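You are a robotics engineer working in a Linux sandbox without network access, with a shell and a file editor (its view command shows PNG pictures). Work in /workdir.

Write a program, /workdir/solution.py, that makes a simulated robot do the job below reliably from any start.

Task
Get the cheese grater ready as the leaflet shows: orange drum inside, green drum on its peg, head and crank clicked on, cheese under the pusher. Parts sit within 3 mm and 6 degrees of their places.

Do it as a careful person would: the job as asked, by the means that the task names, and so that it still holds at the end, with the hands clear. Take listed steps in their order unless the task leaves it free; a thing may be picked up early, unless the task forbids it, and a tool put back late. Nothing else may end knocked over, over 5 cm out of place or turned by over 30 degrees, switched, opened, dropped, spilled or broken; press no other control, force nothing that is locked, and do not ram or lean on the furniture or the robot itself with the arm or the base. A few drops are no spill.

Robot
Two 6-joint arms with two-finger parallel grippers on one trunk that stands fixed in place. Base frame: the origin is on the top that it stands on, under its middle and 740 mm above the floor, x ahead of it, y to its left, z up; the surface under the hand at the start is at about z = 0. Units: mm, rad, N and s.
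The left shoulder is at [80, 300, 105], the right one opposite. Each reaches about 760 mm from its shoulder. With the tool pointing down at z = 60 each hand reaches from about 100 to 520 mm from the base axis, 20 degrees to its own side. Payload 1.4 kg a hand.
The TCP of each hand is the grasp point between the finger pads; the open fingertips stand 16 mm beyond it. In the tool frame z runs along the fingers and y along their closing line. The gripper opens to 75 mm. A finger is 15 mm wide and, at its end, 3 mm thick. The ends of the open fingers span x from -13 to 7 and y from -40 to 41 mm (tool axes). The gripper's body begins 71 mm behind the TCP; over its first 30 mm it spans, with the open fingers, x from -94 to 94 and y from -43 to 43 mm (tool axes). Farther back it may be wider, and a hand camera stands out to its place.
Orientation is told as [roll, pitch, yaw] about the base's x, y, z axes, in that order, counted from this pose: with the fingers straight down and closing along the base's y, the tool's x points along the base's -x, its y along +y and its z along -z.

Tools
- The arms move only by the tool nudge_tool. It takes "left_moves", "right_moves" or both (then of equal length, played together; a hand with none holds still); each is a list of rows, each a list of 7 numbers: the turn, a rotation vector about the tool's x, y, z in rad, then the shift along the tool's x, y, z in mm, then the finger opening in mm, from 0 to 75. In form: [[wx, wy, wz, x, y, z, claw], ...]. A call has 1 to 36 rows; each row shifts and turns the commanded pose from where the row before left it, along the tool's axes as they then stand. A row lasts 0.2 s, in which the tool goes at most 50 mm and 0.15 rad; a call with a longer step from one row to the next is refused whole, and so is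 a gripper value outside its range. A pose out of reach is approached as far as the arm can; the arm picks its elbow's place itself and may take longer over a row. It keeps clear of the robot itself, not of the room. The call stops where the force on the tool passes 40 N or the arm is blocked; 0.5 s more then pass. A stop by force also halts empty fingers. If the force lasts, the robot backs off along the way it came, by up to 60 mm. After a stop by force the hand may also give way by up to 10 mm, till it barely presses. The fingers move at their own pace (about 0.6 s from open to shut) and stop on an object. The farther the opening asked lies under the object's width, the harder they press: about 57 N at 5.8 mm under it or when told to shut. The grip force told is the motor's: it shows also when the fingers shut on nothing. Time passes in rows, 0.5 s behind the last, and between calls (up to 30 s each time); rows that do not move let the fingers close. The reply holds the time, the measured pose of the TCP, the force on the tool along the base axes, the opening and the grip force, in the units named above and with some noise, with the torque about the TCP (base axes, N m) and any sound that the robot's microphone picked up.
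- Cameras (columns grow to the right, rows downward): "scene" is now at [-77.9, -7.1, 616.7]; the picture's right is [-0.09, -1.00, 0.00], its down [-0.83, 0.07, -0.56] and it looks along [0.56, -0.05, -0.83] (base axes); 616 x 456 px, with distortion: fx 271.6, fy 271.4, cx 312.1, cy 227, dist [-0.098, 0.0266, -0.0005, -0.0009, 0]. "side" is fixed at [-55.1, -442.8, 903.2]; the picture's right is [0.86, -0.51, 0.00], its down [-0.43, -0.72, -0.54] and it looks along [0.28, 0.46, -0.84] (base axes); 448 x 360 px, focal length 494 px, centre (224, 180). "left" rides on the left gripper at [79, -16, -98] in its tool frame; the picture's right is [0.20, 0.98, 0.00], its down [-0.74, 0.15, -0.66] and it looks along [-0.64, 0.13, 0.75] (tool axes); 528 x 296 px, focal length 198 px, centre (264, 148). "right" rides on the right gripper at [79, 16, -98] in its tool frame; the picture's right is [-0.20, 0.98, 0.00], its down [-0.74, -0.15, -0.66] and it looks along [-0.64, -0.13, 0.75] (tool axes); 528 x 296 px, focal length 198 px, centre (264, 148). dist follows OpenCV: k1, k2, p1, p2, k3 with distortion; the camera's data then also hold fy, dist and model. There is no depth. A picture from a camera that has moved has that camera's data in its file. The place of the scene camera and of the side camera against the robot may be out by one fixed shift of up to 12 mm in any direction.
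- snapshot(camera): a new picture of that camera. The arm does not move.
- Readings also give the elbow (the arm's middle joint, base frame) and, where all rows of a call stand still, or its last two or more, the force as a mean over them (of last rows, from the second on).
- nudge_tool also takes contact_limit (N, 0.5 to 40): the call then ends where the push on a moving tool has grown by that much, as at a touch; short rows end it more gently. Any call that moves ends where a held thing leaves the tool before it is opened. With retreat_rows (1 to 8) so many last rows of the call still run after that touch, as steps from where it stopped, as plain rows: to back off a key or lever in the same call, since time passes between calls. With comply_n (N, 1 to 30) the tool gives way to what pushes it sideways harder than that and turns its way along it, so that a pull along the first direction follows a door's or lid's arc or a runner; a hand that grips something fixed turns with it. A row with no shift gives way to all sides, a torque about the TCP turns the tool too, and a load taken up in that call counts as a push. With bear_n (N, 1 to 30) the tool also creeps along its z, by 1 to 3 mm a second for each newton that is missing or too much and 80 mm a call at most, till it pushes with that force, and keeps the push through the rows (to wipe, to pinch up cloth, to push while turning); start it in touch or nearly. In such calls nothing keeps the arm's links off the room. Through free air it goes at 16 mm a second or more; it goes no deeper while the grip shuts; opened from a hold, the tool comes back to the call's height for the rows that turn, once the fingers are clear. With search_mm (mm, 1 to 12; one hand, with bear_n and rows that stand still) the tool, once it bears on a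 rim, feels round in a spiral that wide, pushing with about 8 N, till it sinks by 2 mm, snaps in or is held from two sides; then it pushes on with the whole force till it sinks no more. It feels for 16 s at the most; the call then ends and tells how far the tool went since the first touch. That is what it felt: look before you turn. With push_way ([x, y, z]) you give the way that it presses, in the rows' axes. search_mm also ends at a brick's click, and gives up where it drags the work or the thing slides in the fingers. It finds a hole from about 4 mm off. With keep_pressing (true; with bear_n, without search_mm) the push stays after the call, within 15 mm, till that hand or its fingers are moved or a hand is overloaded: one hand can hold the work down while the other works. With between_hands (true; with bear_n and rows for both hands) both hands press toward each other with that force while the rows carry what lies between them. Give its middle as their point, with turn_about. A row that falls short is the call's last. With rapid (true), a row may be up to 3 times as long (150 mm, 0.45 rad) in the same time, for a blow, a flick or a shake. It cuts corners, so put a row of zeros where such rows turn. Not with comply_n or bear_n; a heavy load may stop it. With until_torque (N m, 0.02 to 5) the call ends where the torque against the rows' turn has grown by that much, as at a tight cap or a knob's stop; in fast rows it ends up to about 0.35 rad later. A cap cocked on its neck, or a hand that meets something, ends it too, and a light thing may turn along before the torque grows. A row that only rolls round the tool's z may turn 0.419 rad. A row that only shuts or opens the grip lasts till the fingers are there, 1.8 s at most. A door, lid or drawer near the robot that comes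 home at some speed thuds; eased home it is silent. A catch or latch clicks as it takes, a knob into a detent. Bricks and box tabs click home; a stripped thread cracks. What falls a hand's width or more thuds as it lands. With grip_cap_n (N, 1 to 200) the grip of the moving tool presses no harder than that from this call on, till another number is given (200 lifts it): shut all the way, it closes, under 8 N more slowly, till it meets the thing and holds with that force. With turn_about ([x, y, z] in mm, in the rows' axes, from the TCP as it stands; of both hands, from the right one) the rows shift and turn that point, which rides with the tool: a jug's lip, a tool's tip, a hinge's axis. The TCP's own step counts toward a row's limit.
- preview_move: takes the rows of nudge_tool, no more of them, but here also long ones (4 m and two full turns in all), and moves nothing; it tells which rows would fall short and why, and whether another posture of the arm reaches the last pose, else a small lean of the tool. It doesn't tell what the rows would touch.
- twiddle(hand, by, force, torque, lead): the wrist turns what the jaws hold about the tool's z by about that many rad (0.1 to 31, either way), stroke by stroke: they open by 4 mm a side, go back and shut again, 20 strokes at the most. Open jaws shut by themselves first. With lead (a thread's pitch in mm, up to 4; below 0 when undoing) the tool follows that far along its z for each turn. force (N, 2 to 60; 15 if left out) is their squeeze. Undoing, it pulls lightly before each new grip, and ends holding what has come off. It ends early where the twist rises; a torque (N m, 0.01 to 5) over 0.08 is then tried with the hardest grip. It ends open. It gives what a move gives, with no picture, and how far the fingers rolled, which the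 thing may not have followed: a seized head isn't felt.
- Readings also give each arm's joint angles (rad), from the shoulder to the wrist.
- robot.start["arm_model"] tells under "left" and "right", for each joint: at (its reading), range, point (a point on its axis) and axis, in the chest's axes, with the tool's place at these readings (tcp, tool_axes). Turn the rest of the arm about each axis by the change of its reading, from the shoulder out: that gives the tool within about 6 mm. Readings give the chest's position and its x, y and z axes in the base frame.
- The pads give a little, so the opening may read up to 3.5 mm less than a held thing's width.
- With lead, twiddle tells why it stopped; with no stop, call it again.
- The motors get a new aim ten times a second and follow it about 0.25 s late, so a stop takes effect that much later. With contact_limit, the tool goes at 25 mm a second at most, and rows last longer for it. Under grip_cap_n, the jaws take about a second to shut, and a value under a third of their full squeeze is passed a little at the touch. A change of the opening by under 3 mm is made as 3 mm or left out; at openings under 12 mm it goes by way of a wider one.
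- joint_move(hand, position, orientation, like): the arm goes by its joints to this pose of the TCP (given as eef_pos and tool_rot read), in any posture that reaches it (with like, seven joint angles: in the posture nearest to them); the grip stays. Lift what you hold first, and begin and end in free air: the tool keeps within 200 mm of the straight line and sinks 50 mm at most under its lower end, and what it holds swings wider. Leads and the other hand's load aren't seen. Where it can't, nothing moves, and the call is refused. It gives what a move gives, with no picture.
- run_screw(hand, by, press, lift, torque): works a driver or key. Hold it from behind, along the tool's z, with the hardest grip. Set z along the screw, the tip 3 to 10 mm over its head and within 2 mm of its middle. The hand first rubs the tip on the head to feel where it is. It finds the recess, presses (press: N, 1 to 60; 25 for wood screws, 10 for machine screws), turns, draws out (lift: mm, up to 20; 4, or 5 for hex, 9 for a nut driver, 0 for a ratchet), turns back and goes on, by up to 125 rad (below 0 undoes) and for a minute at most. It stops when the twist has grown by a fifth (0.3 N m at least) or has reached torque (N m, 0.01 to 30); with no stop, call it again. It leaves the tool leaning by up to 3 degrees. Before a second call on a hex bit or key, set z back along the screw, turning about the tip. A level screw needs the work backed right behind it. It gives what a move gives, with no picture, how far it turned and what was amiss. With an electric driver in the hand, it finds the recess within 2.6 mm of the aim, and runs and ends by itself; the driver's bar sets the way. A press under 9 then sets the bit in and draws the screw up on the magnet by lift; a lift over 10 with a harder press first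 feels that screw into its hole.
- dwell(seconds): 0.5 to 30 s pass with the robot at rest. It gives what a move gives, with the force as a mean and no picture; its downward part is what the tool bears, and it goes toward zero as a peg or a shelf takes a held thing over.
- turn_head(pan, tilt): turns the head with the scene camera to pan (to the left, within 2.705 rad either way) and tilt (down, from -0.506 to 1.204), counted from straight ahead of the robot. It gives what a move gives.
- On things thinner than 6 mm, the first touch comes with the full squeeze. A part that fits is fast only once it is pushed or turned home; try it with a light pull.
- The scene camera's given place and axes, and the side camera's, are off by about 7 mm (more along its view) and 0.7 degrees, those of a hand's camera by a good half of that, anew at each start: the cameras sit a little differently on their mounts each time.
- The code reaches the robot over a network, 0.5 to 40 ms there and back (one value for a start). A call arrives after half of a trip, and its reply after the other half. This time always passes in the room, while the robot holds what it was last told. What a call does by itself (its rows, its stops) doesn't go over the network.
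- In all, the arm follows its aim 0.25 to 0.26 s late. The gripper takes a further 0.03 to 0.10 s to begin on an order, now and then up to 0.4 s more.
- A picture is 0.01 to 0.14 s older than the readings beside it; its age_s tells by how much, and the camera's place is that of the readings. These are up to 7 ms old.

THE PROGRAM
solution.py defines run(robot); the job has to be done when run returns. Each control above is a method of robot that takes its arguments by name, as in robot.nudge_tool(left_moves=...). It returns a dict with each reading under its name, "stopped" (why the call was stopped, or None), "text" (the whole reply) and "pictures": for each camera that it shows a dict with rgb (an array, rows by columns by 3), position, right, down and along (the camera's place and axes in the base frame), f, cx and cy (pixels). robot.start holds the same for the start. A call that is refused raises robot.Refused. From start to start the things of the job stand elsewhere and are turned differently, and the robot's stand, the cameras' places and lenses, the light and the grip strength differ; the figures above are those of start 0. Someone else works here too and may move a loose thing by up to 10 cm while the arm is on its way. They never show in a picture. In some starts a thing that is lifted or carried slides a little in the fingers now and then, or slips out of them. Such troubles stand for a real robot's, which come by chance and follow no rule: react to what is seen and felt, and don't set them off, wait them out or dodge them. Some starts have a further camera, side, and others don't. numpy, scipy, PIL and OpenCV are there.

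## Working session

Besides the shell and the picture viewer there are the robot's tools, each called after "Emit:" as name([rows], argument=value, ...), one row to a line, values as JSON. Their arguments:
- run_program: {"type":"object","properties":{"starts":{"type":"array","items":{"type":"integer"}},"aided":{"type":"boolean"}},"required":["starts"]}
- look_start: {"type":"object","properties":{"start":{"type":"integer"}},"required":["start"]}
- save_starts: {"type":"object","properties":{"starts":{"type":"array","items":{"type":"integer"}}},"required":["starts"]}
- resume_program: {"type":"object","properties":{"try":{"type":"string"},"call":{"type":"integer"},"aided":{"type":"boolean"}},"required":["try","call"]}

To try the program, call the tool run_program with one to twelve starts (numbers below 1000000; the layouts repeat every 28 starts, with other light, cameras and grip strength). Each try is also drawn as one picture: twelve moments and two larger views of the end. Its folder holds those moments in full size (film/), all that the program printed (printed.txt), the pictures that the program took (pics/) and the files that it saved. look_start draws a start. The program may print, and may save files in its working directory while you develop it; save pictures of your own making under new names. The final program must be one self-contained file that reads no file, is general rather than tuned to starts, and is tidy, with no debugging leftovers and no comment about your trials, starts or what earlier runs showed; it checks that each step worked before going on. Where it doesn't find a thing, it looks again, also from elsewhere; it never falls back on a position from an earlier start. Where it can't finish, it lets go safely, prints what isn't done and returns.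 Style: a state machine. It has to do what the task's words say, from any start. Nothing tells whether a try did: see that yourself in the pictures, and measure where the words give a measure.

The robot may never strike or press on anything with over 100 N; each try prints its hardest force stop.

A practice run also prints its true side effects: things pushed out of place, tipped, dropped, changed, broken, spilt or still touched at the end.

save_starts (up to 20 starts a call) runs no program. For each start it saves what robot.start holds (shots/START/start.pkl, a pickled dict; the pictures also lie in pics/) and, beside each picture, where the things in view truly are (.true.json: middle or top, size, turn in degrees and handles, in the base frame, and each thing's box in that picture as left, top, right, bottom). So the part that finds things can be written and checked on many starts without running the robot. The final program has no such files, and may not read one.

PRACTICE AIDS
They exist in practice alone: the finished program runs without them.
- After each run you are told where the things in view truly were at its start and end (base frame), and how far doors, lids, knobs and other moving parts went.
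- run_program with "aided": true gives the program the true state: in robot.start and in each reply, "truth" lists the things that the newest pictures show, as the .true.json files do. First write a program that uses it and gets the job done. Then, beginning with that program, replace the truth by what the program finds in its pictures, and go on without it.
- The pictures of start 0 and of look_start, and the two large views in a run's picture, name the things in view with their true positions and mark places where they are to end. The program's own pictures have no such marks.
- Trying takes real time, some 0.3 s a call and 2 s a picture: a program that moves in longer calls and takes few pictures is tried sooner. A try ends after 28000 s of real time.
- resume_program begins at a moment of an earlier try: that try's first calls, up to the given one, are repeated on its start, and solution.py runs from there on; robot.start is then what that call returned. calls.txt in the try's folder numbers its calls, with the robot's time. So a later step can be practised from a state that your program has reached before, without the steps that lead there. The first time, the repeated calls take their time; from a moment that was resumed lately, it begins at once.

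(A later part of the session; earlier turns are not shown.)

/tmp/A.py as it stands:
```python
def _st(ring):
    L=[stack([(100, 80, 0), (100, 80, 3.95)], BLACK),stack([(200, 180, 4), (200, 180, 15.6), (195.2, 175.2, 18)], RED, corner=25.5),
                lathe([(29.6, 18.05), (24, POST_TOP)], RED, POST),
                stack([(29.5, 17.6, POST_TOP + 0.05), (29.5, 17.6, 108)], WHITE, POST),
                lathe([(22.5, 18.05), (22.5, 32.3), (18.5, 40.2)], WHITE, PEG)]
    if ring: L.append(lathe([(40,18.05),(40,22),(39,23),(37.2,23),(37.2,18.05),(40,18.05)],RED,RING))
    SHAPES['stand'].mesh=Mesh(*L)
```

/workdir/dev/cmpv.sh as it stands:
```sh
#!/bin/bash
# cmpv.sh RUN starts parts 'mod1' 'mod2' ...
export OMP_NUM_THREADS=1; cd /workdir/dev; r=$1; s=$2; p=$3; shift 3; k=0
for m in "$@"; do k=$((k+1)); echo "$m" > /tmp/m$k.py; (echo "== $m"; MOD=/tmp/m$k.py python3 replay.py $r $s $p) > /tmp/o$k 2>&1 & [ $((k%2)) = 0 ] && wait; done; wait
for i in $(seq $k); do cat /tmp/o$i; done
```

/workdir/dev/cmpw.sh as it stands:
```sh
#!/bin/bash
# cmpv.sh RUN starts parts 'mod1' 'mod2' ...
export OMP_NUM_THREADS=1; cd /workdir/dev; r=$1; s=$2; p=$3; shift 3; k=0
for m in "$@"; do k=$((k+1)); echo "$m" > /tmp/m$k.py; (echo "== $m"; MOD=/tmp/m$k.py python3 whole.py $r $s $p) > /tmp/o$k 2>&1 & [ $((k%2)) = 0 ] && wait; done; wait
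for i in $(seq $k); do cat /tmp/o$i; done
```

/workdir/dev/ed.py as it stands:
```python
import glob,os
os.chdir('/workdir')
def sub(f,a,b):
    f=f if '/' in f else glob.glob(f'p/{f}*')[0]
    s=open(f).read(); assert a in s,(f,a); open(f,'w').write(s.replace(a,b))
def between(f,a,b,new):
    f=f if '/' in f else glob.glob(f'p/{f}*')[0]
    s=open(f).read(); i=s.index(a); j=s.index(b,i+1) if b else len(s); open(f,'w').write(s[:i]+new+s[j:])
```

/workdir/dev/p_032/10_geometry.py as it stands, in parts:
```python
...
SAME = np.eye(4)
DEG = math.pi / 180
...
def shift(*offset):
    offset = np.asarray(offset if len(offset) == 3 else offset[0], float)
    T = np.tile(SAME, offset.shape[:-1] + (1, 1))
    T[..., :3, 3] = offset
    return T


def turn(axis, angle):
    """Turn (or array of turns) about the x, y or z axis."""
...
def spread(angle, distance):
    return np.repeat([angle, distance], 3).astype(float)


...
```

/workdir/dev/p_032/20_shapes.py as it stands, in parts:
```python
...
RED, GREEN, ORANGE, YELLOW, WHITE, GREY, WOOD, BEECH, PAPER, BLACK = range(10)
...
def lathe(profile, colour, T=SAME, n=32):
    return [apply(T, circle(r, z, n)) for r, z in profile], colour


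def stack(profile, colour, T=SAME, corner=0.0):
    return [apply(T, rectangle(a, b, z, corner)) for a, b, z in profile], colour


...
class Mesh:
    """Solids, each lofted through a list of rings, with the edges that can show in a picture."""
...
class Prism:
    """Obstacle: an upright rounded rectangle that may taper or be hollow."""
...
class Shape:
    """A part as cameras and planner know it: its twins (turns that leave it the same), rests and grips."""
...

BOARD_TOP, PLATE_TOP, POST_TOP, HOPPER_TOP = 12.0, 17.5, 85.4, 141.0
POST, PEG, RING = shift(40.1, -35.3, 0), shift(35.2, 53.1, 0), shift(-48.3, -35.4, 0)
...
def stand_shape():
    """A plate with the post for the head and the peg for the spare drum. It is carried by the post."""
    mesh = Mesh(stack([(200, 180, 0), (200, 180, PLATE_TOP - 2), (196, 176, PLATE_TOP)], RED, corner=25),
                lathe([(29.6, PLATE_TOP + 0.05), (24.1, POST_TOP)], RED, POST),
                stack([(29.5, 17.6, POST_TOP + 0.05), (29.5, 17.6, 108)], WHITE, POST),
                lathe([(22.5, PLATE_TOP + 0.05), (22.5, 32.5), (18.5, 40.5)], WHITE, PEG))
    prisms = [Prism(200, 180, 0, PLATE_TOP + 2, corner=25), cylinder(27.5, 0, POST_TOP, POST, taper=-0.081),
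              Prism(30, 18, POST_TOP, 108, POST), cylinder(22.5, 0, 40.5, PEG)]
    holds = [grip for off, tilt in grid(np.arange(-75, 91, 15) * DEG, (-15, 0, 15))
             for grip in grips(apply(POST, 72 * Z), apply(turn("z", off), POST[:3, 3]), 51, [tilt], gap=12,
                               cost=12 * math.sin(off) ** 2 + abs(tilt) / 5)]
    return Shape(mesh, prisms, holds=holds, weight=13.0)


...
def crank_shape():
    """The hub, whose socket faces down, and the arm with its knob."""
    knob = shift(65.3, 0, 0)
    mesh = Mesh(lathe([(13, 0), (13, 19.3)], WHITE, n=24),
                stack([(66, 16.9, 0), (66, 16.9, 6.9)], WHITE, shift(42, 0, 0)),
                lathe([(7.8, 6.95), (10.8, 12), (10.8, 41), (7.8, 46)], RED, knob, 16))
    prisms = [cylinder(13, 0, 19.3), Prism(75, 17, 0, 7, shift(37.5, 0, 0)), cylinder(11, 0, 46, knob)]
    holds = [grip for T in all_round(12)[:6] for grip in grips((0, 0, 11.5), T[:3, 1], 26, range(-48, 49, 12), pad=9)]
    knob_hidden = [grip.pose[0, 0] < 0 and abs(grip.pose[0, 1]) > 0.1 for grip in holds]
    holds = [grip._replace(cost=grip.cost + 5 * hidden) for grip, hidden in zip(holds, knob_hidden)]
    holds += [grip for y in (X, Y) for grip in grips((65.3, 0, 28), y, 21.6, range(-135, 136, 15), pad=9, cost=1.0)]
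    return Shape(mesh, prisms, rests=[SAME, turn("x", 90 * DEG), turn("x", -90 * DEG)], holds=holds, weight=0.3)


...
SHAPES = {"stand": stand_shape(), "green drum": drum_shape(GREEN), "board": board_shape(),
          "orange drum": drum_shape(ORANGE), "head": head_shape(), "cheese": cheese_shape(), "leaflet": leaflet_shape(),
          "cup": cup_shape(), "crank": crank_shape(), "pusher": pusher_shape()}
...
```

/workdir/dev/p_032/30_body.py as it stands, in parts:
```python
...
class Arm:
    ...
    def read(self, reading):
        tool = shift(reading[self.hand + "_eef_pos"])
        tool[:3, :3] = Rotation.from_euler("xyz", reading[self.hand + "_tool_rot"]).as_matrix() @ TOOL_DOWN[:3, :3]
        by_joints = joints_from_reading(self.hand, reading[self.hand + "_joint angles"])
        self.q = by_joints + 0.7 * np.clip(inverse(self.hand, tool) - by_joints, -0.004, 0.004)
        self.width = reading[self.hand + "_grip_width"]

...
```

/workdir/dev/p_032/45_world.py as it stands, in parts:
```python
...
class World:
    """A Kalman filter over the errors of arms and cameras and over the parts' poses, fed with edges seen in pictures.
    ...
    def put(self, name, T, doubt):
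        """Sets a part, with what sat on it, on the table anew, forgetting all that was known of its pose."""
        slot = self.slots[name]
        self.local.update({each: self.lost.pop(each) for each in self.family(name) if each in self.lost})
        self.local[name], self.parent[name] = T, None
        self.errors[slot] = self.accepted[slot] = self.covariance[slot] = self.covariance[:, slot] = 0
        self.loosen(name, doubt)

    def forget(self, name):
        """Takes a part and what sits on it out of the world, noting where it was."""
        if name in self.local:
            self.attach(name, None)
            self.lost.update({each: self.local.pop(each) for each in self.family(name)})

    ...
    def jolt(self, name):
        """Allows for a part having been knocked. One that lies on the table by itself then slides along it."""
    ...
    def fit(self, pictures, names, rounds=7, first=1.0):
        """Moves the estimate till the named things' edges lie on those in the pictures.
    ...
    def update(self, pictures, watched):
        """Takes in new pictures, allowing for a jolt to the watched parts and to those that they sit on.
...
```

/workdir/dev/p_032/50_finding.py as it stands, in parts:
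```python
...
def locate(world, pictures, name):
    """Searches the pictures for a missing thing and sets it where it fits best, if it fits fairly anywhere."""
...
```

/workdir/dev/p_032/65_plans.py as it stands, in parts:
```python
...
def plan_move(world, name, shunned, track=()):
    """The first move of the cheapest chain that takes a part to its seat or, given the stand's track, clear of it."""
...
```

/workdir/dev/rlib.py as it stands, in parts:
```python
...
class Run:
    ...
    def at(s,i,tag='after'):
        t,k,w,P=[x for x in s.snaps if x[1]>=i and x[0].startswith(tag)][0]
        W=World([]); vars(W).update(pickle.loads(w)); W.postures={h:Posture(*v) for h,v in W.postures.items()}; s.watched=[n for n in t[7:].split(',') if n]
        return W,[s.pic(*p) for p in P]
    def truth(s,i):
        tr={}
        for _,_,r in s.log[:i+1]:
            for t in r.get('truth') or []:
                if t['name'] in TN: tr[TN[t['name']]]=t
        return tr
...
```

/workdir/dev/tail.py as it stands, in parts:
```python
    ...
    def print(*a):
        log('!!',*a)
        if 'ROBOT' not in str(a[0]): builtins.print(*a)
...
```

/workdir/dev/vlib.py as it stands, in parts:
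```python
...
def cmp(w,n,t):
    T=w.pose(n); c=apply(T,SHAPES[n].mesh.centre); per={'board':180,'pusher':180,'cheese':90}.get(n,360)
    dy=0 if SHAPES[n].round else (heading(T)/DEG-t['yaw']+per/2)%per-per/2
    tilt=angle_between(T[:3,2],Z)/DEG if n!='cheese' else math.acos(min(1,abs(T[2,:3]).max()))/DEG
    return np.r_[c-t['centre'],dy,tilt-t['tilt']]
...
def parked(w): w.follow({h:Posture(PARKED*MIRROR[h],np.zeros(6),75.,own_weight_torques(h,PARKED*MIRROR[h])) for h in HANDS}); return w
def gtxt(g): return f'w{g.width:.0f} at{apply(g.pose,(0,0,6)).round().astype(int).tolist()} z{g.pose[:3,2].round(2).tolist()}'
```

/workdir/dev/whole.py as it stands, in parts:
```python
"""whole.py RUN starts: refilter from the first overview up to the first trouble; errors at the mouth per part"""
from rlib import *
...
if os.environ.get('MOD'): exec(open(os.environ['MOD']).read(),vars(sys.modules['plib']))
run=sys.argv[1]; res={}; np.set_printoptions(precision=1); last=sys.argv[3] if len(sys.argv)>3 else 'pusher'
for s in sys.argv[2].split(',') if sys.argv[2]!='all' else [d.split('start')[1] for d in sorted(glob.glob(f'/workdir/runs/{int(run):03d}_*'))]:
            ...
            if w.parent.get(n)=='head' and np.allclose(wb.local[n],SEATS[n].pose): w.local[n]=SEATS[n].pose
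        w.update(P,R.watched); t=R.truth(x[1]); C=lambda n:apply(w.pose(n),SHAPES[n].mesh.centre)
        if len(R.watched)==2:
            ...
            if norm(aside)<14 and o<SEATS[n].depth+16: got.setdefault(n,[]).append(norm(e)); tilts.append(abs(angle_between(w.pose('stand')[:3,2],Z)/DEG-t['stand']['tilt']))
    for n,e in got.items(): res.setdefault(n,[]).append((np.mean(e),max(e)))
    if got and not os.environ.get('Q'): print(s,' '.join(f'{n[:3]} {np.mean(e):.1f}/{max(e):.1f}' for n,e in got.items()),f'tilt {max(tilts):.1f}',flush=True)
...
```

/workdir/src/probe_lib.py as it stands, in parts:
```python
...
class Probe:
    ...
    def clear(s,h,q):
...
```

```bash
cd /workdir/dev; python3 - <<'E'
s=open('whole.py').read()
s=s.replace("        w.update(P,R.watched); t=","        J.clear(); sc=w.update(P,R.watched); t=")
s=s.replace("    for n,e in got.items(): res","            if os.environ.get('V','-') in n: print(' ',x[1],n,'out %.0f'%o,'rel',e,'host',C(h)-t[h]['centre'],'%.2f/%d %.2f/%d'%(sc[n][1],sc[n][0],sc[h][1],sc[h][0]),J)\n    for n,e in got.items(): res")
s=s.replace("run=sys.argv[1];","J=[]; _j=World.jolt\ndef jolt(self,n):\n    if self is w: J.append(n)\n    _j(self,n)\nWorld.jolt=jolt\nrun=sys.argv[1];")
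open('whole.py','w').write(s)
E
V=head bash cmpw.sh 32 112,113 head "exec(open('/tmp/A.py').read()); _st(0)" "exec(open('/tmp/A.py').read()); _st(1)"
```

```text
== exec(open('/tmp/A.py').read()); _st(0)
  168 head out 50 rel [-3.5  1.1  0.1] host [ 2.1 -1.2  1.7] 0.70/357 0.89/195 ['stand']
  171 head out 36 rel [-3.6  1.3  0.1] host [ 2.  -1.   1.7] 0.71/371 0.91/196 []
  174 head out 31 rel [-3.5  0.9  0.1] host [ 1.8 -1.   1.6] 0.73/369 0.89/195 ['head']
  177 head out 30 rel [-3.1  0.6  0. ] host [ 1.8 -1.   1.6] 0.69/375 0.91/194 []
  180 head out 30 rel [-2.7  0.9  0. ] host [ 1.8 -1.   1.5] 0.72/373 0.90/194 []
  183 head out 23 rel [-3.2  0.7  0.1] host [ 1.9 -1.   1.5] 0.73/375 0.92/171 ['head']
  187 head out 23 rel [-3.4  1.5  0.1] host [ 1.9 -1.   1.5] 0.67/375 0.93/175 []
  191 head out 23 rel [-3.1  0.9  0.1] host [ 1.9 -1.   1.5] 0.74/372 0.94/175 ['head']
  195 head out 23 rel [-3.2  1.8  0.1] host [ 1.9 -2.1  1.4] 0.73/371 0.91/174 ['head']
  199 head out 23 rel [-2.9  2.4  0.1] host [ 1.9 -2.1  1.4] 0.70/378 0.90/175 []
  203 head out 23 rel [-3.1  2.1  0.1] host [ 1.9 -2.1  1.4] 0.68/375 0.90/174 []
  207 head out 34 rel [-2.3  1.8  0. ] host [ 1.9 -2.1  1.4] 0.68/362 0.89/197 []
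  210 head out 33 rel [-3.2  2.4  0.1] host [ 1.8 -2.1  1.4] 0.71/363 0.88/198 []
  213 head out 30 rel [-3.   2.5  0.1] host [ 1.8 -2.1  1.4] 0.69/365 0.88/197 []
  216 head out 29 rel [-2.3  1.6  0. ] host [ 1.8 -2.1  1.4] 0.70/368 0.90/197 []
  219 head out 28 rel [-2.2  1.4  0. ] host [ 1.8 -2.1  1.4] 0.69/370 0.89/197 []
  222 head out 23 rel [-3.3  2.5  0.1] host [ 1.7 -2.1  1.4] 0.68/374 0.88/185 []
  226 head out 23 rel [-2.4  2.   0.1] host [ 1.7 -2.1  1.4] 0.74/360 0.88/185 ['head']
  230 head out 23 rel [-3.2  3.   0.1] host [ 1.7 -2.1  1.4] 0.70/371 0.86/185 []
  234 head out 23 rel [-3.1  2.1  0.1] host [ 1.7 -2.1  1.4] 0.69/373 0.89/186 []
  238 head out 23 rel [-3.3  2.2  0.1] host [ 1.7 -2.1  1.4] 0.73/361 0.86/184 ['head']
  242 head out 23 rel [-3.2  2.1  0.1] host [ 1.7 -2.1  1.4] 0.68/371 0.89/184 []
  246 head out 33 rel [-2.8  2.6  0.1] host [ 1.7 -2.1  1.4] 0.66/359 0.89/198 []
  249 head out 32 rel [-2.9  2.9  0.1] host [ 1.7 -2.1  1.4] 0.64/368 0.88/197 []
  252 head out 23 rel [-2.6  2.1  0.1] host [ 1.7 -2.1  1.4] 0.68/375 0.93/175 []
  256 head out 23 rel [-3.   2.5  0.1] host [ 1.7 -2.1  1.4] 0.73/349 0.86/184 ['head']
  260 head out 23 rel [-2.4  2.   0.1] host [ 1.7 -2.1  1.4] 0.72/370 0.88/186 []
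  264 head out 23 rel [-2.7  2.6  0.1] host [ 1.7 -2.1  1.4] 0.68/371 0.87/186 []
  268 head out 23 rel [-2.2  2.2  0. ] host [ 1.7 -2.1  1.4] 0.68/370 0.87/186 []
  272 head out 23 rel [-2.9  2.   0.1] host [ 1.7 -2.1  1.4] 0.67/372 0.85/187 []
  276 head out 33 rel [-3.   2.8  0.1] host [ 1.7 -2.1  1.4] 0.67/365 0.89/198 []
  279 head out 33 rel [-2.9  2.9  0.1] host [ 1.7 -2.1  1.4] 0.69/360 0.89/198 []
  282 head out 23 rel [-3.3  2.3  0.1] host [ 1.6 -2.1  1.4] 0.65/371 0.87/186 []
  286 head out 23 rel [-3.4  2.5  0.1] host [ 1.6 -2.1  1.4] 0.69/373 0.88/186 []
  290 head out 23 rel [-2.4  1.9  0.1] host [ 1.6 -2.1  1.4] 0.69/372 0.87/186 []
  294 head out 23 rel [-3.3  2.8  0.1] host [ 1.6 -2.1  1.4] 0.67/374 0.92/175 []
  298 head out 23 rel [-3.5  2.3  0.1] host [ 1.6 -2.2  1.4] 0.68/371 0.91/177 []
  302 head out 23 rel [-3.4  2.1  0.1] host [ 1.6 -2.2  1.4] 0.69/371 0.88/181 []
  306 head out 34 rel [-3.   2.1  0.1] host [ 1.6 -2.1  1.4] 0.67/367 0.89/198 []
  309 head out 31 rel [-3.7  2.3  0.1] host [ 1.6 -2.1  1.4] 0.68/368 0.88/199 []
  312 head out 23 rel [-3.7  2.4  0.1] host [ 1.6 -2.1  1.4] 0.66/373 0.87/187 []
  316 head out 23 rel [-3.5  2.8  0.1] host [ 1.6 -2.1  1.4] 0.67/361 0.86/187 []
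  320 head out 22 rel [-3.4  2.8  0.1] host [ 1.6 -2.1  1.4] 0.71/347 0.93/177 ['head']
  324 head out 23 rel [-3.1  1.8  0.1] host [ 1.6 -2.1  1.4] 0.68/363 0.89/180 []
  328 head out 23 rel [-3.3  2.4  0.1] host [ 1.6 -2.1  1.4] 0.70/372 0.91/177 []
  332 head out 22 rel [-3.1  2.6  0.1] host [ 1.6 -2.1  1.4] 0.69/365 0.93/177 []
112 cup 0.9/1.3 gre 0.7/0.8 hea 3.7/4.4 tilt 1.0
  195 head out 49 rel [ 1.   0.7 -0. ] host [-2.6  2.7  0.9] 0.80/343 0.82/200 []
  198 head out 35 rel [-0.6  0.8  0. ] host [-1.   2.3  0.3] 0.79/347 0.89/197 ['stand']
  201 head out 32 rel [-2.   0.9  0. ] host [-0.8  2.2  0.2] 0.77/349 0.89/196 []
  204 head out 30 rel [-1.9  1.8  0. ] host [-0.6  2.1  0. ] 0.76/350 0.89/197 []
  207 head out 30 rel [-2.   1.8  0. ] host [-0.5  2.1 -0. ] 0.74/356 0.84/197 []
  210 head out 19 rel [-2.3  0.9  0. ] host [-0.4  2.1 -0.1] 0.76/361 0.89/169 []
  214 head out 19 rel [-2.7  1.3  0. ] host [-0.4  2.1 -0.1] 0.73/359 0.90/169 []
  218 head out 16 rel [-2.6  1.   0. ] host [-0.4  2.  -0.1] 0.73/358 0.87/164 []
  222 head out 15 rel [-2.8  0.5  0. ] host [-0.4  2.  -0.1] 0.75/362 0.85/167 []
  226 head out 9 rel [-2.3  0.8  0. ] host [-1.1  2.2  0.3] 0.76/361 0.87/157 []
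  230 head out 7 rel [-1.1  0.7  0. ] host [-1.5  2.2  0.5] 0.75/361 0.83/153 []
  234 head out 7 rel [-1.2  0.8  0. ] host [-1.8  2.3  0.6] 0.72/361 0.83/153 []
  238 head out 6 rel [-0.2  0.5  0. ] host [-1.9  2.4  0.7] 0.74/363 0.81/154 []
  242 head out 0 rel [-1.   0.8  0. ] host [-2.1  2.4  0.8] 0.74/365 0.84/135 []
113 cup 1.1/1.6 gre 1.0/1.4 hea 2.0/3.0 tilt 0.5
ALL cup(2) 1.02/1.45/1.6 gre(2) 0.84/1.09/1.4 hea(2) 2.89/3.74/4.4
== exec(open('/tmp/A.py').read()); _st(1)
  168 head out 50 rel [-3.3  1.3  0.1] host [ 1.7 -1.8  1.5] 0.68/361 0.89/248 ['stand']
  171 head out 36 rel [-3.8  1.6  0.1] host [ 1.9 -1.7  1.5] 0.69/375 0.89/253 []
  174 head out 31 rel [-3.9  1.2  0.1] host [ 1.9 -1.6  1.5] 0.66/373 0.90/253 []
  177 head out 30 rel [-3.6  0.9  0.1] host [ 1.9 -1.6  1.5] 0.68/370 0.91/250 ['head']
  180 head out 30 rel [-3.2  1.1  0. ] host [ 1.8 -1.6  1.5] 0.67/374 0.92/252 []
  183 head out 23 rel [-3.5  0.8  0.1] host [ 1.9 -1.6  1.4] 0.67/383 0.91/227 []
  187 head out 23 rel [-3.5  1.5  0.1] host [ 1.9 -1.6  1.4] 0.72/363 0.90/232 ['head']
  191 head out 23 rel [-3.6  1.1  0.1] host [ 1.8 -1.6  1.4] 0.71/373 0.92/228 ['head']
  195 head out 23 rel [-3.7  1.9  0.1] host [ 1.8 -2.6  1.4] 0.72/376 0.91/231 ['head']
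  199 head out 23 rel [-3.3  2.4  0.1] host [ 1.7 -2.5  1.4] 0.69/375 0.90/229 []
  203 head out 23 rel [-3.6  2.1  0.1] host [ 1.7 -2.5  1.4] 0.69/373 0.92/229 []
  207 head out 34 rel [-2.8  1.9  0. ] host [ 1.7 -2.5  1.4] 0.66/365 0.90/250 []
  210 head out 33 rel [-3.8  2.5  0.1] host [ 1.7 -2.5  1.4] 0.69/367 0.90/249 []
  213 head out 30 rel [-3.6  2.6  0.1] host [ 1.7 -2.5  1.4] 0.66/366 0.90/248 []
  216 head out 29 rel [-2.8  1.7  0. ] host [ 1.7 -2.5  1.4] 0.68/370 0.90/249 []
  219 head out 28 rel [-2.6  1.5  0. ] host [ 1.7 -2.6  1.4] 0.67/373 0.90/247 []
  222 head out 23 rel [-3.8  2.6  0.1] host [ 1.6 -2.5  1.3] 0.69/376 0.93/226 []
  226 head out 23 rel [-2.8  2.1  0.1] host [ 1.6 -2.5  1.3] 0.67/376 0.90/235 []
  230 head out 23 rel [-3.6  3.   0.1] host [ 1.6 -2.5  1.3] 0.67/374 0.89/236 []
  234 head out 23 rel [-3.5  2.1  0.1] host [ 1.6 -2.5  1.3] 0.67/372 0.89/235 []
  238 head out 23 rel [-3.3  2.   0.1] host [ 1.6 -2.5  1.3] 0.68/374 0.88/238 []
  242 head out 23 rel [-3.4  2.   0.1] host [ 1.6 -2.5  1.3] 0.69/373 0.91/239 []
  246 head out 33 rel [-3.1  2.6  0.1] host [ 1.6 -2.5  1.3] 0.64/363 0.91/249 []
  249 head out 32 rel [-3.2  2.9  0.1] host [ 1.6 -2.5  1.3] 0.65/365 0.89/249 []
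  252 head out 23 rel [-2.5  2.1  0. ] host [ 1.6 -2.5  1.3] 0.72/359 0.91/228 ['head']
  256 head out 23 rel [-3.3  2.6  0.1] host [ 1.5 -2.5  1.3] 0.69/361 0.88/238 []
  260 head out 23 rel [-2.4  2.   0. ] host [ 1.5 -2.5  1.3] 0.68/360 0.89/238 []
  264 head out 23 rel [-2.7  2.6  0.1] host [ 1.5 -2.5  1.3] 0.70/355 0.87/239 []
  268 head out 23 rel [-2.1  2.1  0. ] host [ 1.5 -2.5  1.3] 0.69/355 0.87/239 []
  272 head out 23 rel [-2.9  2.   0.1] host [ 1.5 -2.5  1.3] 0.69/356 0.87/239 []
  276 head out 33 rel [-3.   2.7  0.1] host [ 1.6 -2.5  1.3] 0.67/348 0.92/250 []
  279 head out 33 rel [-3.1  2.7  0.1] host [ 1.6 -2.5  1.3] 0.71/350 0.92/249 ['head']
  282 head out 23 rel [-3.5  2.4  0.1] host [ 1.5 -2.5  1.2] 0.69/373 0.88/238 []
  286 head out 23 rel [-3.6  2.5  0.1] host [ 1.5 -2.5  1.2] 0.69/374 0.90/236 []
  290 head out 23 rel [-2.7  1.9  0.1] host [ 1.5 -2.5  1.2] 0.69/374 0.91/229 []
  294 head out 23 rel [-3.3  2.6  0.1] host [ 1.5 -2.5  1.2] 0.70/348 0.90/231 ['head']
  298 head out 23 rel [-3.4  2.2  0.1] host [ 1.5 -2.6  1.2] 0.70/358 0.89/234 []
  302 head out 23 rel [-3.5  2.   0.1] host [ 1.5 -2.6  1.3] 0.67/368 0.88/239 []
  306 head out 34 rel [-2.9  2.   0.1] host [ 1.5 -2.5  1.3] 0.66/360 0.90/249 []
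  309 head out 31 rel [-3.6  2.2  0.1] host [ 1.5 -2.5  1.3] 0.67/368 0.89/252 []
  312 head out 23 rel [-3.6  2.4  0.1] host [ 1.5 -2.6  1.3] 0.67/372 0.89/239 []
  316 head out 23 rel [-3.4  2.7  0.1] host [ 1.5 -2.6  1.3] 0.67/359 0.88/239 []
  320 head out 23 rel [-3.3  2.8  0.1] host [ 1.5 -2.6  1.3] 0.67/374 0.93/229 []
  324 head out 23 rel [-3.   1.8  0.1] host [ 1.5 -2.6  1.2] 0.67/374 0.90/237 []
  328 head out 23 rel [-3.1  2.3  0.1] host [ 1.5 -2.6  1.2] 0.71/357 0.91/229 ['head']
  332 head out 23 rel [-2.9  2.5  0.1] host [ 1.5 -2.6  1.2] 0.69/362 0.92/230 []
112 cup 1.0/1.4 gre 0.7/0.7 hea 3.9/4.7 tilt 0.9
  195 head out 49 rel [-0.4  1.1 -0. ] host [-0.6  2.   0.5] 0.79/343 0.85/252 ['stand']
  198 head out 34 rel [-0.6  1.   0. ] host [-0.4  1.9  0.3] 0.80/350 0.87/252 []
  201 head out 32 rel [-1.8  0.9  0. ] host [-0.2  1.9  0.2] 0.78/349 0.87/250 []
  204 head out 30 rel [-1.7  1.9  0. ] host [-0.1  1.8  0.1] 0.77/351 0.86/249 []
  207 head out 29 rel [-1.8  1.8  0. ] host [-0.   1.8  0.1] 0.75/356 0.85/250 []
  210 head out 19 rel [-2.  1.  0.] host [ 0.1  1.8 -0. ] 0.76/360 0.87/223 []
  214 head out 19 rel [-2.5  1.4  0. ] host [ 0.1  1.7 -0.1] 0.73/359 0.87/223 []
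  218 head out 16 rel [-2.3  1.   0. ] host [ 0.2  1.7 -0.1] 0.73/360 0.84/221 []
  222 head out 15 rel [-2.5  0.6  0. ] host [ 0.2  1.6 -0.1] 0.76/361 0.84/219 []
  226 head out 9 rel [-2.1  0.9  0. ] host [-0.5  1.8  0.3] 0.76/361 0.87/212 []
  230 head out 7 rel [-0.9  0.8  0. ] host [-0.9  1.9  0.4] 0.75/360 0.84/207 []
  234 head out 7 rel [-0.9  0.9  0. ] host [-1.1  1.9  0.5] 0.72/362 0.83/209 []
  238 head out 6 rel [0.  0.5 0. ] host [-1.3  2.   0.6] 0.75/363 0.84/205 []
  242 head out -0 rel [-0.7  0.8  0. ] host [-1.5  2.   0.7] 0.74/360 0.87/186 []
113 cup 1.3/1.8 gre 1.0/1.4 hea 1.9/2.8 tilt 0.5
ALL cup(2) 1.16/1.59/1.8 gre(2) 0.84/1.07/1.4 hea(2) 2.90/3.77/4.7
```

```bash
cd /workdir/dev; python3 - <<'E'
from ed import *
sub('20','BOARD_TOP, PLATE_TOP, POST_TOP, HOPPER_TOP = 12.0, 17.5,','BOARD_TOP, PLATE_TOP, POST_TOP, HOPPER_TOP = 12.0, 18.0,')
between('20','    """A plate with the post','    prisms = [Prism(200, 180','''    """A plate on a hidden pad, with the head's post, the spare drum's peg and the cup's ring. It is held by the post."""
    top = PLATE_TOP + 0.05
    mesh = Mesh(stack([(100, 80, 0), (100, 80, 3.95)], GREY),
                stack([(200, 180, 4), (200, 180, PLATE_TOP - 2.4), (195.2, 175.2, PLATE_TOP)], RED, corner=25.5),
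                lathe([(29.6, top), (24, POST_TOP)], RED, POST),
                stack([(29.5, 17.6, POST_TOP + 0.05), (29.5, 17.6, 108)], WHITE, POST),
                lathe([(22.5, top), (22.5, 32.3), (18.5, 40.2)], WHITE, PEG),
                lathe([(40, top), (40, 22), (39, 23), (37.2, 23), (37.2, top), (40, top)], RED, RING))
''')
E
sed -n '/^def stand_shape/,/^def head/p' ../p/20_shapes.py
python3 - <<'E'
s=open('/workdir/dev/whole.py').read()
s=s.replace("        J.clear();","        if len(R.watched)==2 and R.watched[0] not in got and os.environ.get('SAVE'): pickle.dump((k,w),open(f'/tmp/ws/{run}_{s}_{R.watched[0][:3]}.pkl','wb'))\n        J.clear();")
open('/workdir/dev/whole.py','w').write(s)
E
mkdir -p /tmp/ws; export OMP_NUM_THREADS=1; (SAVE=1 python3 whole.py 32 all pusher > /tmp/w32.txt 2>&1 &) ; (SAVE=1 python3 whole.py 31 all pusher > /tmp/w31.txt 2>&1 &) ; sleep 1; cd ..; grep -nE '^[A-Z!]' runs/032_start110/trace.txt | cut -c1-190 | sed -n '14,200p'
```

```text
def stand_shape():
    """A plate on a hidden pad, with the head's post, the spare drum's peg and the cup's ring. It is held by the post."""
    top = PLATE_TOP + 0.05
    mesh = Mesh(stack([(100, 80, 0), (100, 80, 3.95)], GREY),
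                stack([(200, 180, 4), (200, 180, PLATE_TOP - 2.4), (195.2, 175.2, PLATE_TOP)], RED, corner=25.5),
                lathe([(29.6, top), (24, POST_TOP)], RED, POST),
                stack([(29.5, 17.6, POST_TOP + 0.05), (29.5, 17.6, 108)], WHITE, POST),
                lathe([(22.5, top), (22.5, 32.3), (18.5, 40.2)], WHITE, PEG),
                lathe([(40, top), (40, 22), (39, 23), (37.2, 23), (37.2, top), (40, top)], RED, RING))
    prisms = [Prism(200, 180, 0, PLATE_TOP + 2, corner=25), cylinder(27.5, 0, POST_TOP, POST, taper=-0.081),
              Prism(30, 18, POST_TOP, 108, POST), cylinder(22.5, 0, 40.5, PEG)]
    holds = [grip for off, tilt in grid(np.arange(-75, 91, 15) * DEG, (-15, 0, 15))
             for grip in grips(apply(POST, 72 * Z), apply(turn("z", off), POST[:3, 3]), 51, [tilt], gap=12,
                               cost=12 * math.sin(off) ** 2 + abs(tilt) / 5)]
    return Shape(mesh, prisms, holds=holds, weight=13.0)


def head_shape():
62:RELEASE [103] t=207 cpu=60
66:CHOOSE [109] t=212 cpu=60
67:TAKE [109] t=212 cpu=62 green drum right seated=True cost 0.1 w54 at(-2.1 0.0 60.6) z(0.3 0.0 -0.9)->(0.2 0.2 -0.9) (358.5 -283.8 13.1)->(357.9 -46.1 30.7)
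72:FIT [117] t=230 cpu=65
88:RELEASE [140] t=261 cpu=76
92:CHOOSE [146] t=266 cpu=77
93:TAKE [146] t=266 cpu=79 head left seated=False cost 11.8 w35 at(2.6 0.0 10.1) z(0.1 0.6 -0.8)->(0.6 0.0 -0.8) (340.8 311.4 44.6)->(354.5 315.0 43.0)
99:SET_ASIDE [156] t=285 cpu=80
102:RELEASE [161] t=295 cpu=81
106:CHOOSE [167] t=300 cpu=81
107:TAKE [167] t=300 cpu=83 head left seated=False cost 6.0 w45 at(5.2 0.0 119.7) z(0.2 0.0 -1.0)->(-0.0 -0.2 -1.0) (357.7 315.1 46.4)->(425.0 385.5 43.0)
113:SET_ASIDE [176] t=313 cpu=84
116:RELEASE [181] t=322 cpu=84
120:CHOOSE [187] t=327 cpu=85
121:TAKE [187] t=327 cpu=86 head left seated=True cost 2.2 w45 at(5.3 0.0 120.7) z(-0.0 0.4 -0.9)->(-0.2 -0.9 -0.3) (425.7 385.0 45.9)->(273.7 -22.3 98.0)
124:!! take: the head is not where it was
125:RECOVER [193] t=332 cpu=87
128:SURVEY [198] t=340 cpu=87
137:CHOOSE [229] t=411 cpu=99
138:TAKE [229] t=411 cpu=100 head left seated=False cost 6.1 w45 at(5.2 0.0 120.3) z(-0.0 0.2 -1.0)->(0.1 0.2 -1.0) (479.5 414.4 42.8)->(460.2 376.1 43.0)
143:!! take: the fingers missed the head
144:RECOVER [236] t=432 cpu=101
147:SURVEY [241] t=439 cpu=101
156:CHOOSE [272] t=514 cpu=109
157:TAKE [272] t=514 cpu=110 head left seated=True cost 7.3 w45 at(5.2 0.0 120.0) z(-0.0 0.0 -1.0)->(-0.2 -1.0 0.0) (478.4 414.8 43.5)->(274.0 -21.4 98.0)
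163:FIT [281] t=531 cpu=112
222:!!   [353] ROBOT None ['heard: snap']
226:RELEASE [356] t=654 cpu=123
230:CHOOSE [362] t=659 cpu=123
231:TAKE [362] t=659 cpu=132 orange drum right seated=False cost 10.1 w54 at(-5.6 0.0 78.1) z(0.2 0.9 -0.3)->(-0.4 -0.2 -0.9) (200.6 208.9 14.3)->(184.5 -570.0 29.4)
238:SET_ASIDE [375] t=687 cpu=133
241:RELEASE [381] t=704 cpu=134
245:CHOOSE [387] t=709 cpu=134
246:TAKE [387] t=709 cpu=137 orange drum right seated=False cost 5.8 w58 at(-5.7 0.0 -2.7) z(0.7 0.0 -0.7)->(0.3 0.6 -0.7) (182.3 -565.1 31.7)->(319.8 262.6 29.4)
253:SET_ASIDE [398] t=726 cpu=139
256:RELEASE [404] t=746 cpu=141
260:CHOOSE [410] t=752 cpu=141
261:TAKE [410] t=752 cpu=142 orange drum left seated=True cost 2.0 w58 at(-6.3 0.0 -1.9) z(0.4 0.5 -0.8)->(0.0 -0.6 -0.8) (317.8 266.5 31.1)->(288.8 35.5 157.9)
266:FIT [418] t=770 cpu=144
336:RELEASE [489] t=923 cpu=164
340:CHOOSE [495] t=928 cpu=165
341:TAKE [495] t=928 cpu=165 crank right seated=True cost 3.3 w26 at(-1.6 -0.9 20.3) z(-0.2 -0.2 -1.0)->(0.4 0.9 -0.2) (222.8 -256.4 12.6)->(261.0 -67.7 156.8)
346:FIT [504] t=948 cpu=167
351:!!   [512] ROBOT stopped in row 18 (right hand): the held thing left the tool; the commanded pose is now the measured one []
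352:!! fit: stopped in row 18 (right hand): the held thing left the tool; the commanded pose is now the measured one
353:RECOVER [512] t=962 cpu=169
358:SURVEY [521] t=974 cpu=169
367:!! survey: not found: crank
368:RECOVER [553] t=1050 cpu=182
369:SURVEY [554] t=1060 cpu=182
377:!! survey: not found: crank
378:RECOVER [582] t=1130 cpu=193
379:SURVEY [583] t=1139 cpu=193
387:!! survey: not found: crank
388:RECOVER [615] t=1211 cpu=205
389:SURVEY [616] t=1222 cpu=205
397:CHOOSE [644] t=1282 cpu=216
398:TAKE [644] t=1282 cpu=221 crank right seated=False cost 7.7 w26 at(1.9 0.0 20.3) z(0.3 0.2 -0.9)->(-0.2 0.1 -1.0) (301.9 -321.0 25.7)->(202.7 -134.2 12.0)
403:SET_ASIDE [651] t=1302 cpu=222
406:RELEASE [656] t=1316 cpu=224
410:CHOOSE [662] t=1322 cpu=224
411:TAKE [662] t=1322 cpu=225 crank right seated=True cost 2.2 w26 at(-1.9 0.0 20.3) z(0.2 -0.1 -1.0)->(0.2 0.9 -0.2) (195.2 -130.9 15.8)->(262.4 -67.4 157.1)
418:FIT [673] t=1339 cpu=227
472:!!   [729] ROBOT stopped in row 4 (right hand): the force on the tool passed its limit at 42 N (the readings are from after the stop); the commanded pose is now the measured one []
572:!!   [812] ROBOT stopped in row 5 (left hand): the arm was blocked; the commanded pose is now the measured one []
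641:!!   [882] ROBOT stopped in row 7 (left hand): the arm was blocked; the commanded pose is now the measured one []
645:!!   [885] ROBOT stopped in row 16 (left hand): the arm was blocked; the commanded pose is now the measured one []
649:!!   [888] ROBOT stopped in row 16 (left hand): the arm was blocked; the commanded pose is now the measured one []
653:!!   [891] ROBOT stopped in row 16 (left hand): the arm was blocked; the commanded pose is now the measured one []
717:!!   [952] ROBOT stopped in row 4 (left hand): the arm was blocked; the commanded pose is now the measured one []
749:!! fit: the crank is not where it was
750:RECOVER [986] t=1914 cpu=294
753:SET_ASIDE [992] t=1926 cpu=294
756:RELEASE [999] t=1945 cpu=297
760:CHOOSE [1005] t=1951 cpu=298
761:TAKE [1005] t=1951 cpu=298 crank right seated=True cost 2.7 w26 at(-1.6 -0.9 20.3) z(0.3 0.0 -1.0)->(0.3 0.9 -0.2) (202.5 -127.8 19.0)->(266.2 -66.7 157.1)
768:!! take: the crank is not where it was
769:RECOVER [1018] t=1962 cpu=302
770:SET_ASIDE [1020] t=1967 cpu=302
773:RELEASE [1025] t=1973 cpu=304
777:CHOOSE [1031] t=1979 cpu=304
778:SURVEY [1031] t=1979 cpu=304
787:!! survey: not found: crank
788:RECOVER [1062] t=2053 cpu=319
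789:SURVEY [1063] t=2064 cpu=319
797:CHOOSE [1093] t=2141 cpu=331
798:TAKE [1093] t=2141 cpu=335 crank right seated=True cost 7.7 w26 at(-1.6 0.9 20.3) z(0.5 -0.4 -0.8)->(0.1 1.0 -0.2) (216.7 -131.6 21.2)->(267.1 -66.1 157.4)
804:FIT [1102] t=2167 cpu=338
827:!! fit: a pose is out of the right arm's reach
828:RECOVER [1136] t=2217 cpu=353
831:SET_ASIDE [1142] t=2227 cpu=353
834:RELEASE [1149] t=2248 cpu=357
839:!! release: the crank is not where it was
840:RECOVER [1159] t=2254 cpu=358
841:FINISH [1160] t=2256 cpu=359
842:REPORT [1161] t=2263 cpu=359
843:!! Not done: crank, cheese, pusher
```

```bash
cd /workdir; sed -n '341,425p' runs/032_start110/trace.txt | grep -vE '\] (stand|green|orange|head|cheese|cup|pusher)' | sed 's/ LOW.*//' | cut -c1-140; cd dev; OMP_NUM_THREADS=1 RAW=1.3 python3 rlib.py 32 110 646:crank:60 651:crank:60 665:crank:60 668:crank:60
```

```text
TAKE [495] t=928 cpu=165 crank right seated=True cost 3.3 w26 at(-1.6 -0.9 20.3) z(-0.2 -0.2 -1.0)->(0.4 0.9 -0.2) (222.8 -256.4 12.6)->(261
  [499] crank 0.89/86 err(-6.1 -4.0 1.0) dyaw 0.0 tilt 1.6/0
  [501] crank 0.89/166 err(-5.8 -4.2 1.0) dyaw 0.0 tilt 1.7/0
  [502] claw right 0 -> 25.1 force 57.0
  [504] crank 0.81/123 err(-5.8 -4.1 3.3) dyaw 0.4 tilt 3.9/0
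FIT [504] t=948 cpu=167
  [511] claw left 0 -> 55.5 force 56.6
!!   [512] ROBOT stopped in row 18 (right hand): the held thing left the tool; the commanded pose is now the measured one []
!! fit: stopped in row 18 (right hand): the held thing left the tool; the commanded pose is now the measured one
RECOVER [512] t=962 cpu=169
  [515] claw left 62 -> 62.3 force 0.2
  [516] claw left 75 -> 74.9 force 0.1
  [519] claw right 30 -> 30.0 force 0.0
  [520] claw right 48 -> 47.9 force 0.0
SURVEY [521] t=974 cpu=169
  [553] crank 0.06/579 err(0.6 107.4 231.6) dyaw -162.9 tilt 74.7/159
!! survey: not found: crank
RECOVER [553] t=1050 cpu=182
SURVEY [554] t=1060 cpu=182
!! survey: not found: crank
RECOVER [582] t=1130 cpu=193
SURVEY [583] t=1139 cpu=193
!! survey: not found: crank
RECOVER [615] t=1211 cpu=205
SURVEY [616] t=1222 cpu=205
CHOOSE [644] t=1282 cpu=216
TAKE [644] t=1282 cpu=221 crank right seated=False cost 7.7 w26 at(1.9 0.0 20.3) z(0.3 0.2 -0.9)->(-0.2 0.1 -1.0) (301.9 -321.0 25.7)->(202.
  [646] crank 0.50/122 err(-11.9 -15.2 34.9) dyaw 3.3 tilt 30.7/159
  [648] crank 0.41/157 err(-11.6 -15.6 34.3) dyaw 3.5 tilt 31.5/159
  [649] claw right 0 -> 25.5 force 56.9
  [651] crank 0.51/145 err(-13.3 -16.1 34.3) dyaw 2.4 tilt 31.2/160
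SET_ASIDE [651] t=1302 cpu=222
  [653] crank 0.56/137 err(-5.0 -8.4 30.5) dyaw -2.4 tilt 9.3/170
  [655] crank 0.61/140 err(-11.2 -2.1 25.9) dyaw -2.1 tilt 10.2/168
RELEASE [656] t=1316 cpu=224
  [658] claw right 30 -> 29.6 force 0.1
  [659] claw right 48 -> 47.9 force 0.1
  [662] crank 0.48/136 err(-10.9 -2.7 13.8) dyaw 0.1 tilt 1.3/159
CHOOSE [662] t=1322 cpu=224
TAKE [662] t=1322 cpu=225 crank right seated=True cost 2.2 w26 at(-1.9 0.0 20.3) z(0.2 -0.1 -1.0)->(0.2 0.9 -0.2) (195.2 -130.9 15.8)->(262.
  [664] crank 0.56/107 err(-11.2 -2.3 14.7) dyaw -0.2 tilt 0.8/159
  [666] crank 0.52/160 err(-11.2 -2.4 14.3) dyaw -0.3 tilt 0.9/159
  [668] crank 0.54/161 err(-11.1 -2.4 14.3) dyaw -0.3 tilt 1.0/159
  [670] crank 0.52/162 err(-11.1 -2.4 14.4) dyaw -0.2 tilt 1.1/159
  [671] claw right 0 -> 23.9 force 57.4
  [673] crank 0.52/143 err(-10.1 -0.9 14.0) dyaw 0.6 tilt 4.0/159
FIT [673] t=1339 cpu=227
  [682] claw left 0 -> 55.5 force 56.6
  [685] crank 0.43/118 aside(0.8 -0.2 -3.0) out 40.8 ang 1.3 TRUE(-8.0 -26.9 -9.1) err(-7.7 -17.3 5.7) dyaw -57.4 tilt 89.5/109
```

View /workdir/dev/v.png

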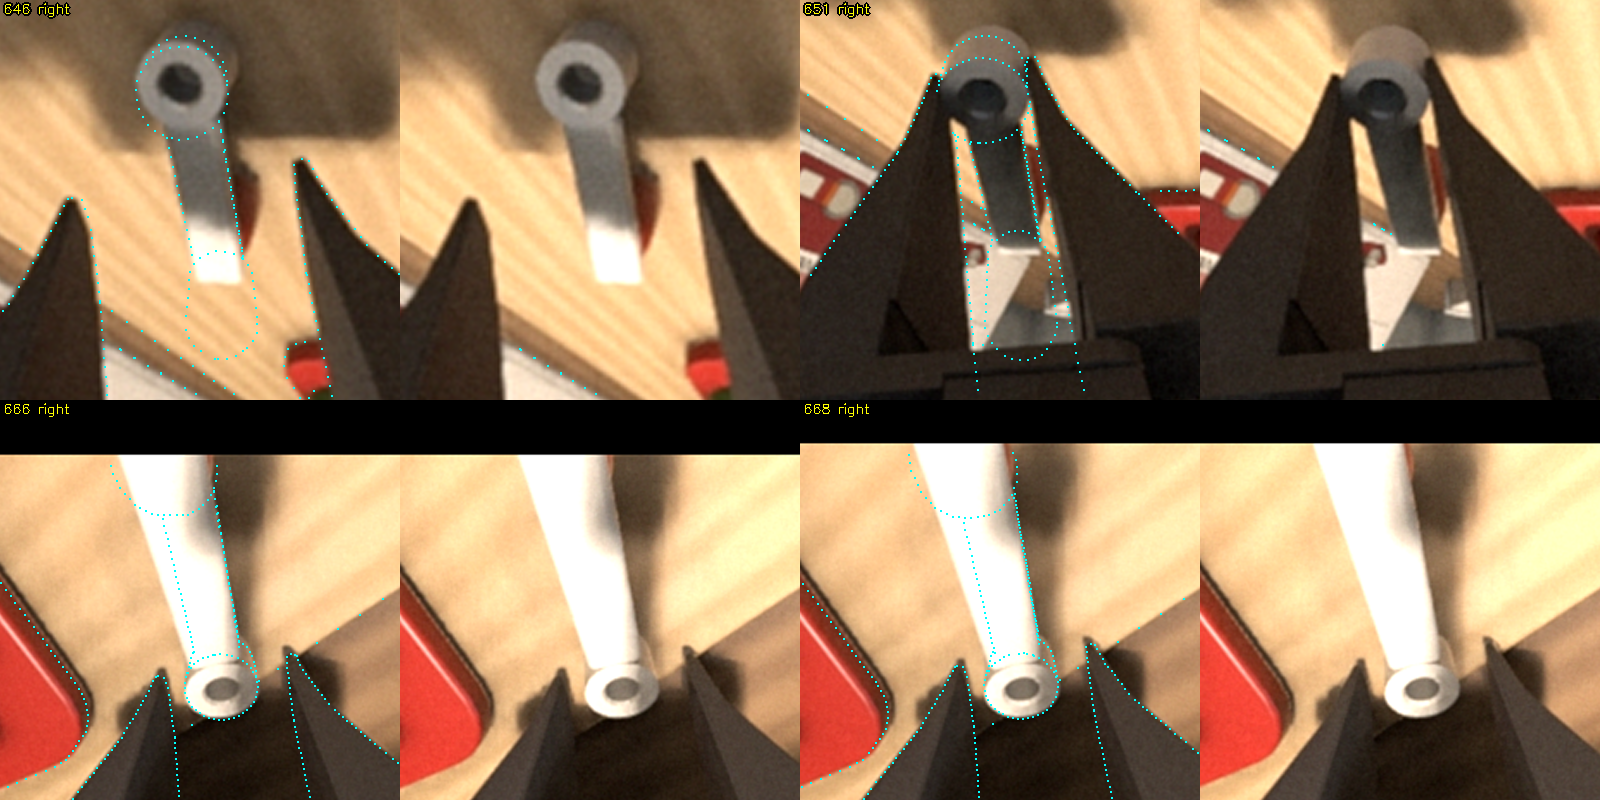

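```bash
cd /workdir/dev; cat /tmp/w32.txt /tmp/w31.txt; python3 - <<'E'
from ed import *
sub('20','lathe([(13, 0), (13, 19.3)], WHITE, n=24)','lathe([(6, 14), (6, 0), (13, 0), (13, 19.3)], WHITE, n=24)')
sub('20','''    return Shape(mesh, prisms, rests=[SAME, turn("x", 90 * DEG), turn("x", -90 * DEG)], holds=holds, weight=0.3)''','''    rests = [SAME, turn("x", 90 * DEG), turn("x", -90 * DEG), turn("y", -159 * DEG)]
    return Shape(mesh, prisms, rests=rests, holds=holds, weight=0.3)''')
E
cat > j5.py <<'E'
from rlib import *
R=Run(32,110); w,P=R.at(553,'before')
if len(sys.argv)>1:
    w.forget('crank'); t0=time.time(); print(locate(w,P,'crank'),time.time()-t0); print(w.fit(P,['crank'])[1],cmp(w,'crank',R.truth(553)['crank']))
parked(w); rng=np.random.default_rng(0); S=SHAPES['crank']
print(len(S.grips))
for r in (3,1):
  for k in range(8):
    w.put('crank',shift(rng.uniform(250,400),rng.choice((-1,1))*rng.uniform(220,330),12)@turn('z',k*45*DEG)@S.rests[r],spread(.01,1))
    for n in ('cheese','pusher'): w.local.pop(n,0)
    try: m=plan_move(w,'crank',[]); print(r,k,m.hand,gtxt(m.grip),'cost %.1f'%m.cost,m.target[2,:3])
    except NoWay as e: print(r,k,e)
E
OMP_NUM_THREADS=1 python3 j5.py 1
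```

```text
105 cup 0.6/0.8 gre 0.8/0.9 hea 0.4/0.8 ora 0.9/1.4 cra 1.0/1.5 che 1.5/2.0 pus 0.9/1.2 tilt 0.5
106 cup 0.9/1.2 gre 1.0/1.3 hea 0.8/1.2 tilt 0.7
107 cup 1.6/1.9 gre 1.0/1.2 hea 0.5/0.9 ora 1.6/3.9 cra 1.0/1.6 che 0.8/1.3 pus 0.7/0.7 tilt 0.5
108 cup 0.5/1.0 gre 0.7/1.1 hea 0.6/0.9 ora 1.1/1.4 cra 0.9/1.4 che 0.4/0.7 pus 0.4/0.9 tilt 0.3
110 cup 1.1/1.6 gre 0.4/0.6 tilt 0.4
111 cup 1.0/1.3 gre 1.2/1.5 hea 0.8/1.7 ora 2.0/2.6 tilt 0.2
100 cup 0.7/1.0 gre 0.4/0.9 hea 1.8/3.0 ora 0.5/1.0 cra 0.7/1.3 che 0.6/0.7 pus 1.1/1.7 tilt 0.4
102 cup 0.5/0.8 gre 0.5/0.6 hea 0.5/0.9 ora 0.8/1.8 cra 1.2/1.6 che 0.4/0.8 pus 1.0/1.2 tilt 0.4
103 cup 0.8/1.2 gre 1.0/1.4 hea 0.9/2.3 ora 1.7/4.3 cra 1.1/1.9 che 0.4/1.0 pus 1.1/1.5 tilt 0.4
73 cup 0.6/0.9 gre 0.3/0.5 hea 0.6/1.0 ora 1.0/1.4 cra 2.4/3.0 che 1.0/1.1 tilt 0.5
93 cup 1.0/1.6 gre 0.9/1.2 hea 1.3/1.8 ora 0.7/1.1 cra 1.8/2.5 che 0.9/1.0 pus 0.9/1.3 tilt 0.6
True 7.747851133346558
{'crank': Score(count=np.float64(531.0), share=np.float64(0.7356033858968251))} [-5.2  -3.57  0.32  0.42  1.34]
105
3 0 no way to grip and place the crank
3 1 no way to grip and place the crank
3 2 no way to grip and place the crank
3 3 no way to grip and place the crank
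3 4 no way to grip and place the crank
3 5 no way to grip and place the crank
3 6 no way to grip and place the crank
3 7 no way to grip and place the crank
1 0 right w22 at[65, 3, 29] z[0.0, -0.87, -0.5] cost 13.0 [0. 0. 1.]
1 1 right w22 at[65, 3, 28] z[0.0, -1.0, -0.0] cost 15.2 [0. 1. 0.]
1 2 right w22 at[65, 3, 28] z[0.0, -1.0, -0.0] cost 15.1 [0. 1. 0.]
1 3 left w22 at[65, 3, 28] z[0.0, -1.0, -0.0] cost 19.5 [0. 1. 0.]
1 4 left w22 at[65, 2, 30] z[0.0, -0.71, -0.71] cost 17.0 [0. 0. 1.]
1 5 right w22 at[65, 2, 30] z[0.0, -0.71, -0.71] cost 9.4 [0. 0. 1.]
1 6 right w22 at[65, 3, 29] z[0.0, -0.97, -0.26] cost 15.3 [0. 1. 0.]
1 7 right w22 at[65, 2, 30] z[0.0, -0.71, -0.71] cost 9.3 [0. 0. 1.]
```

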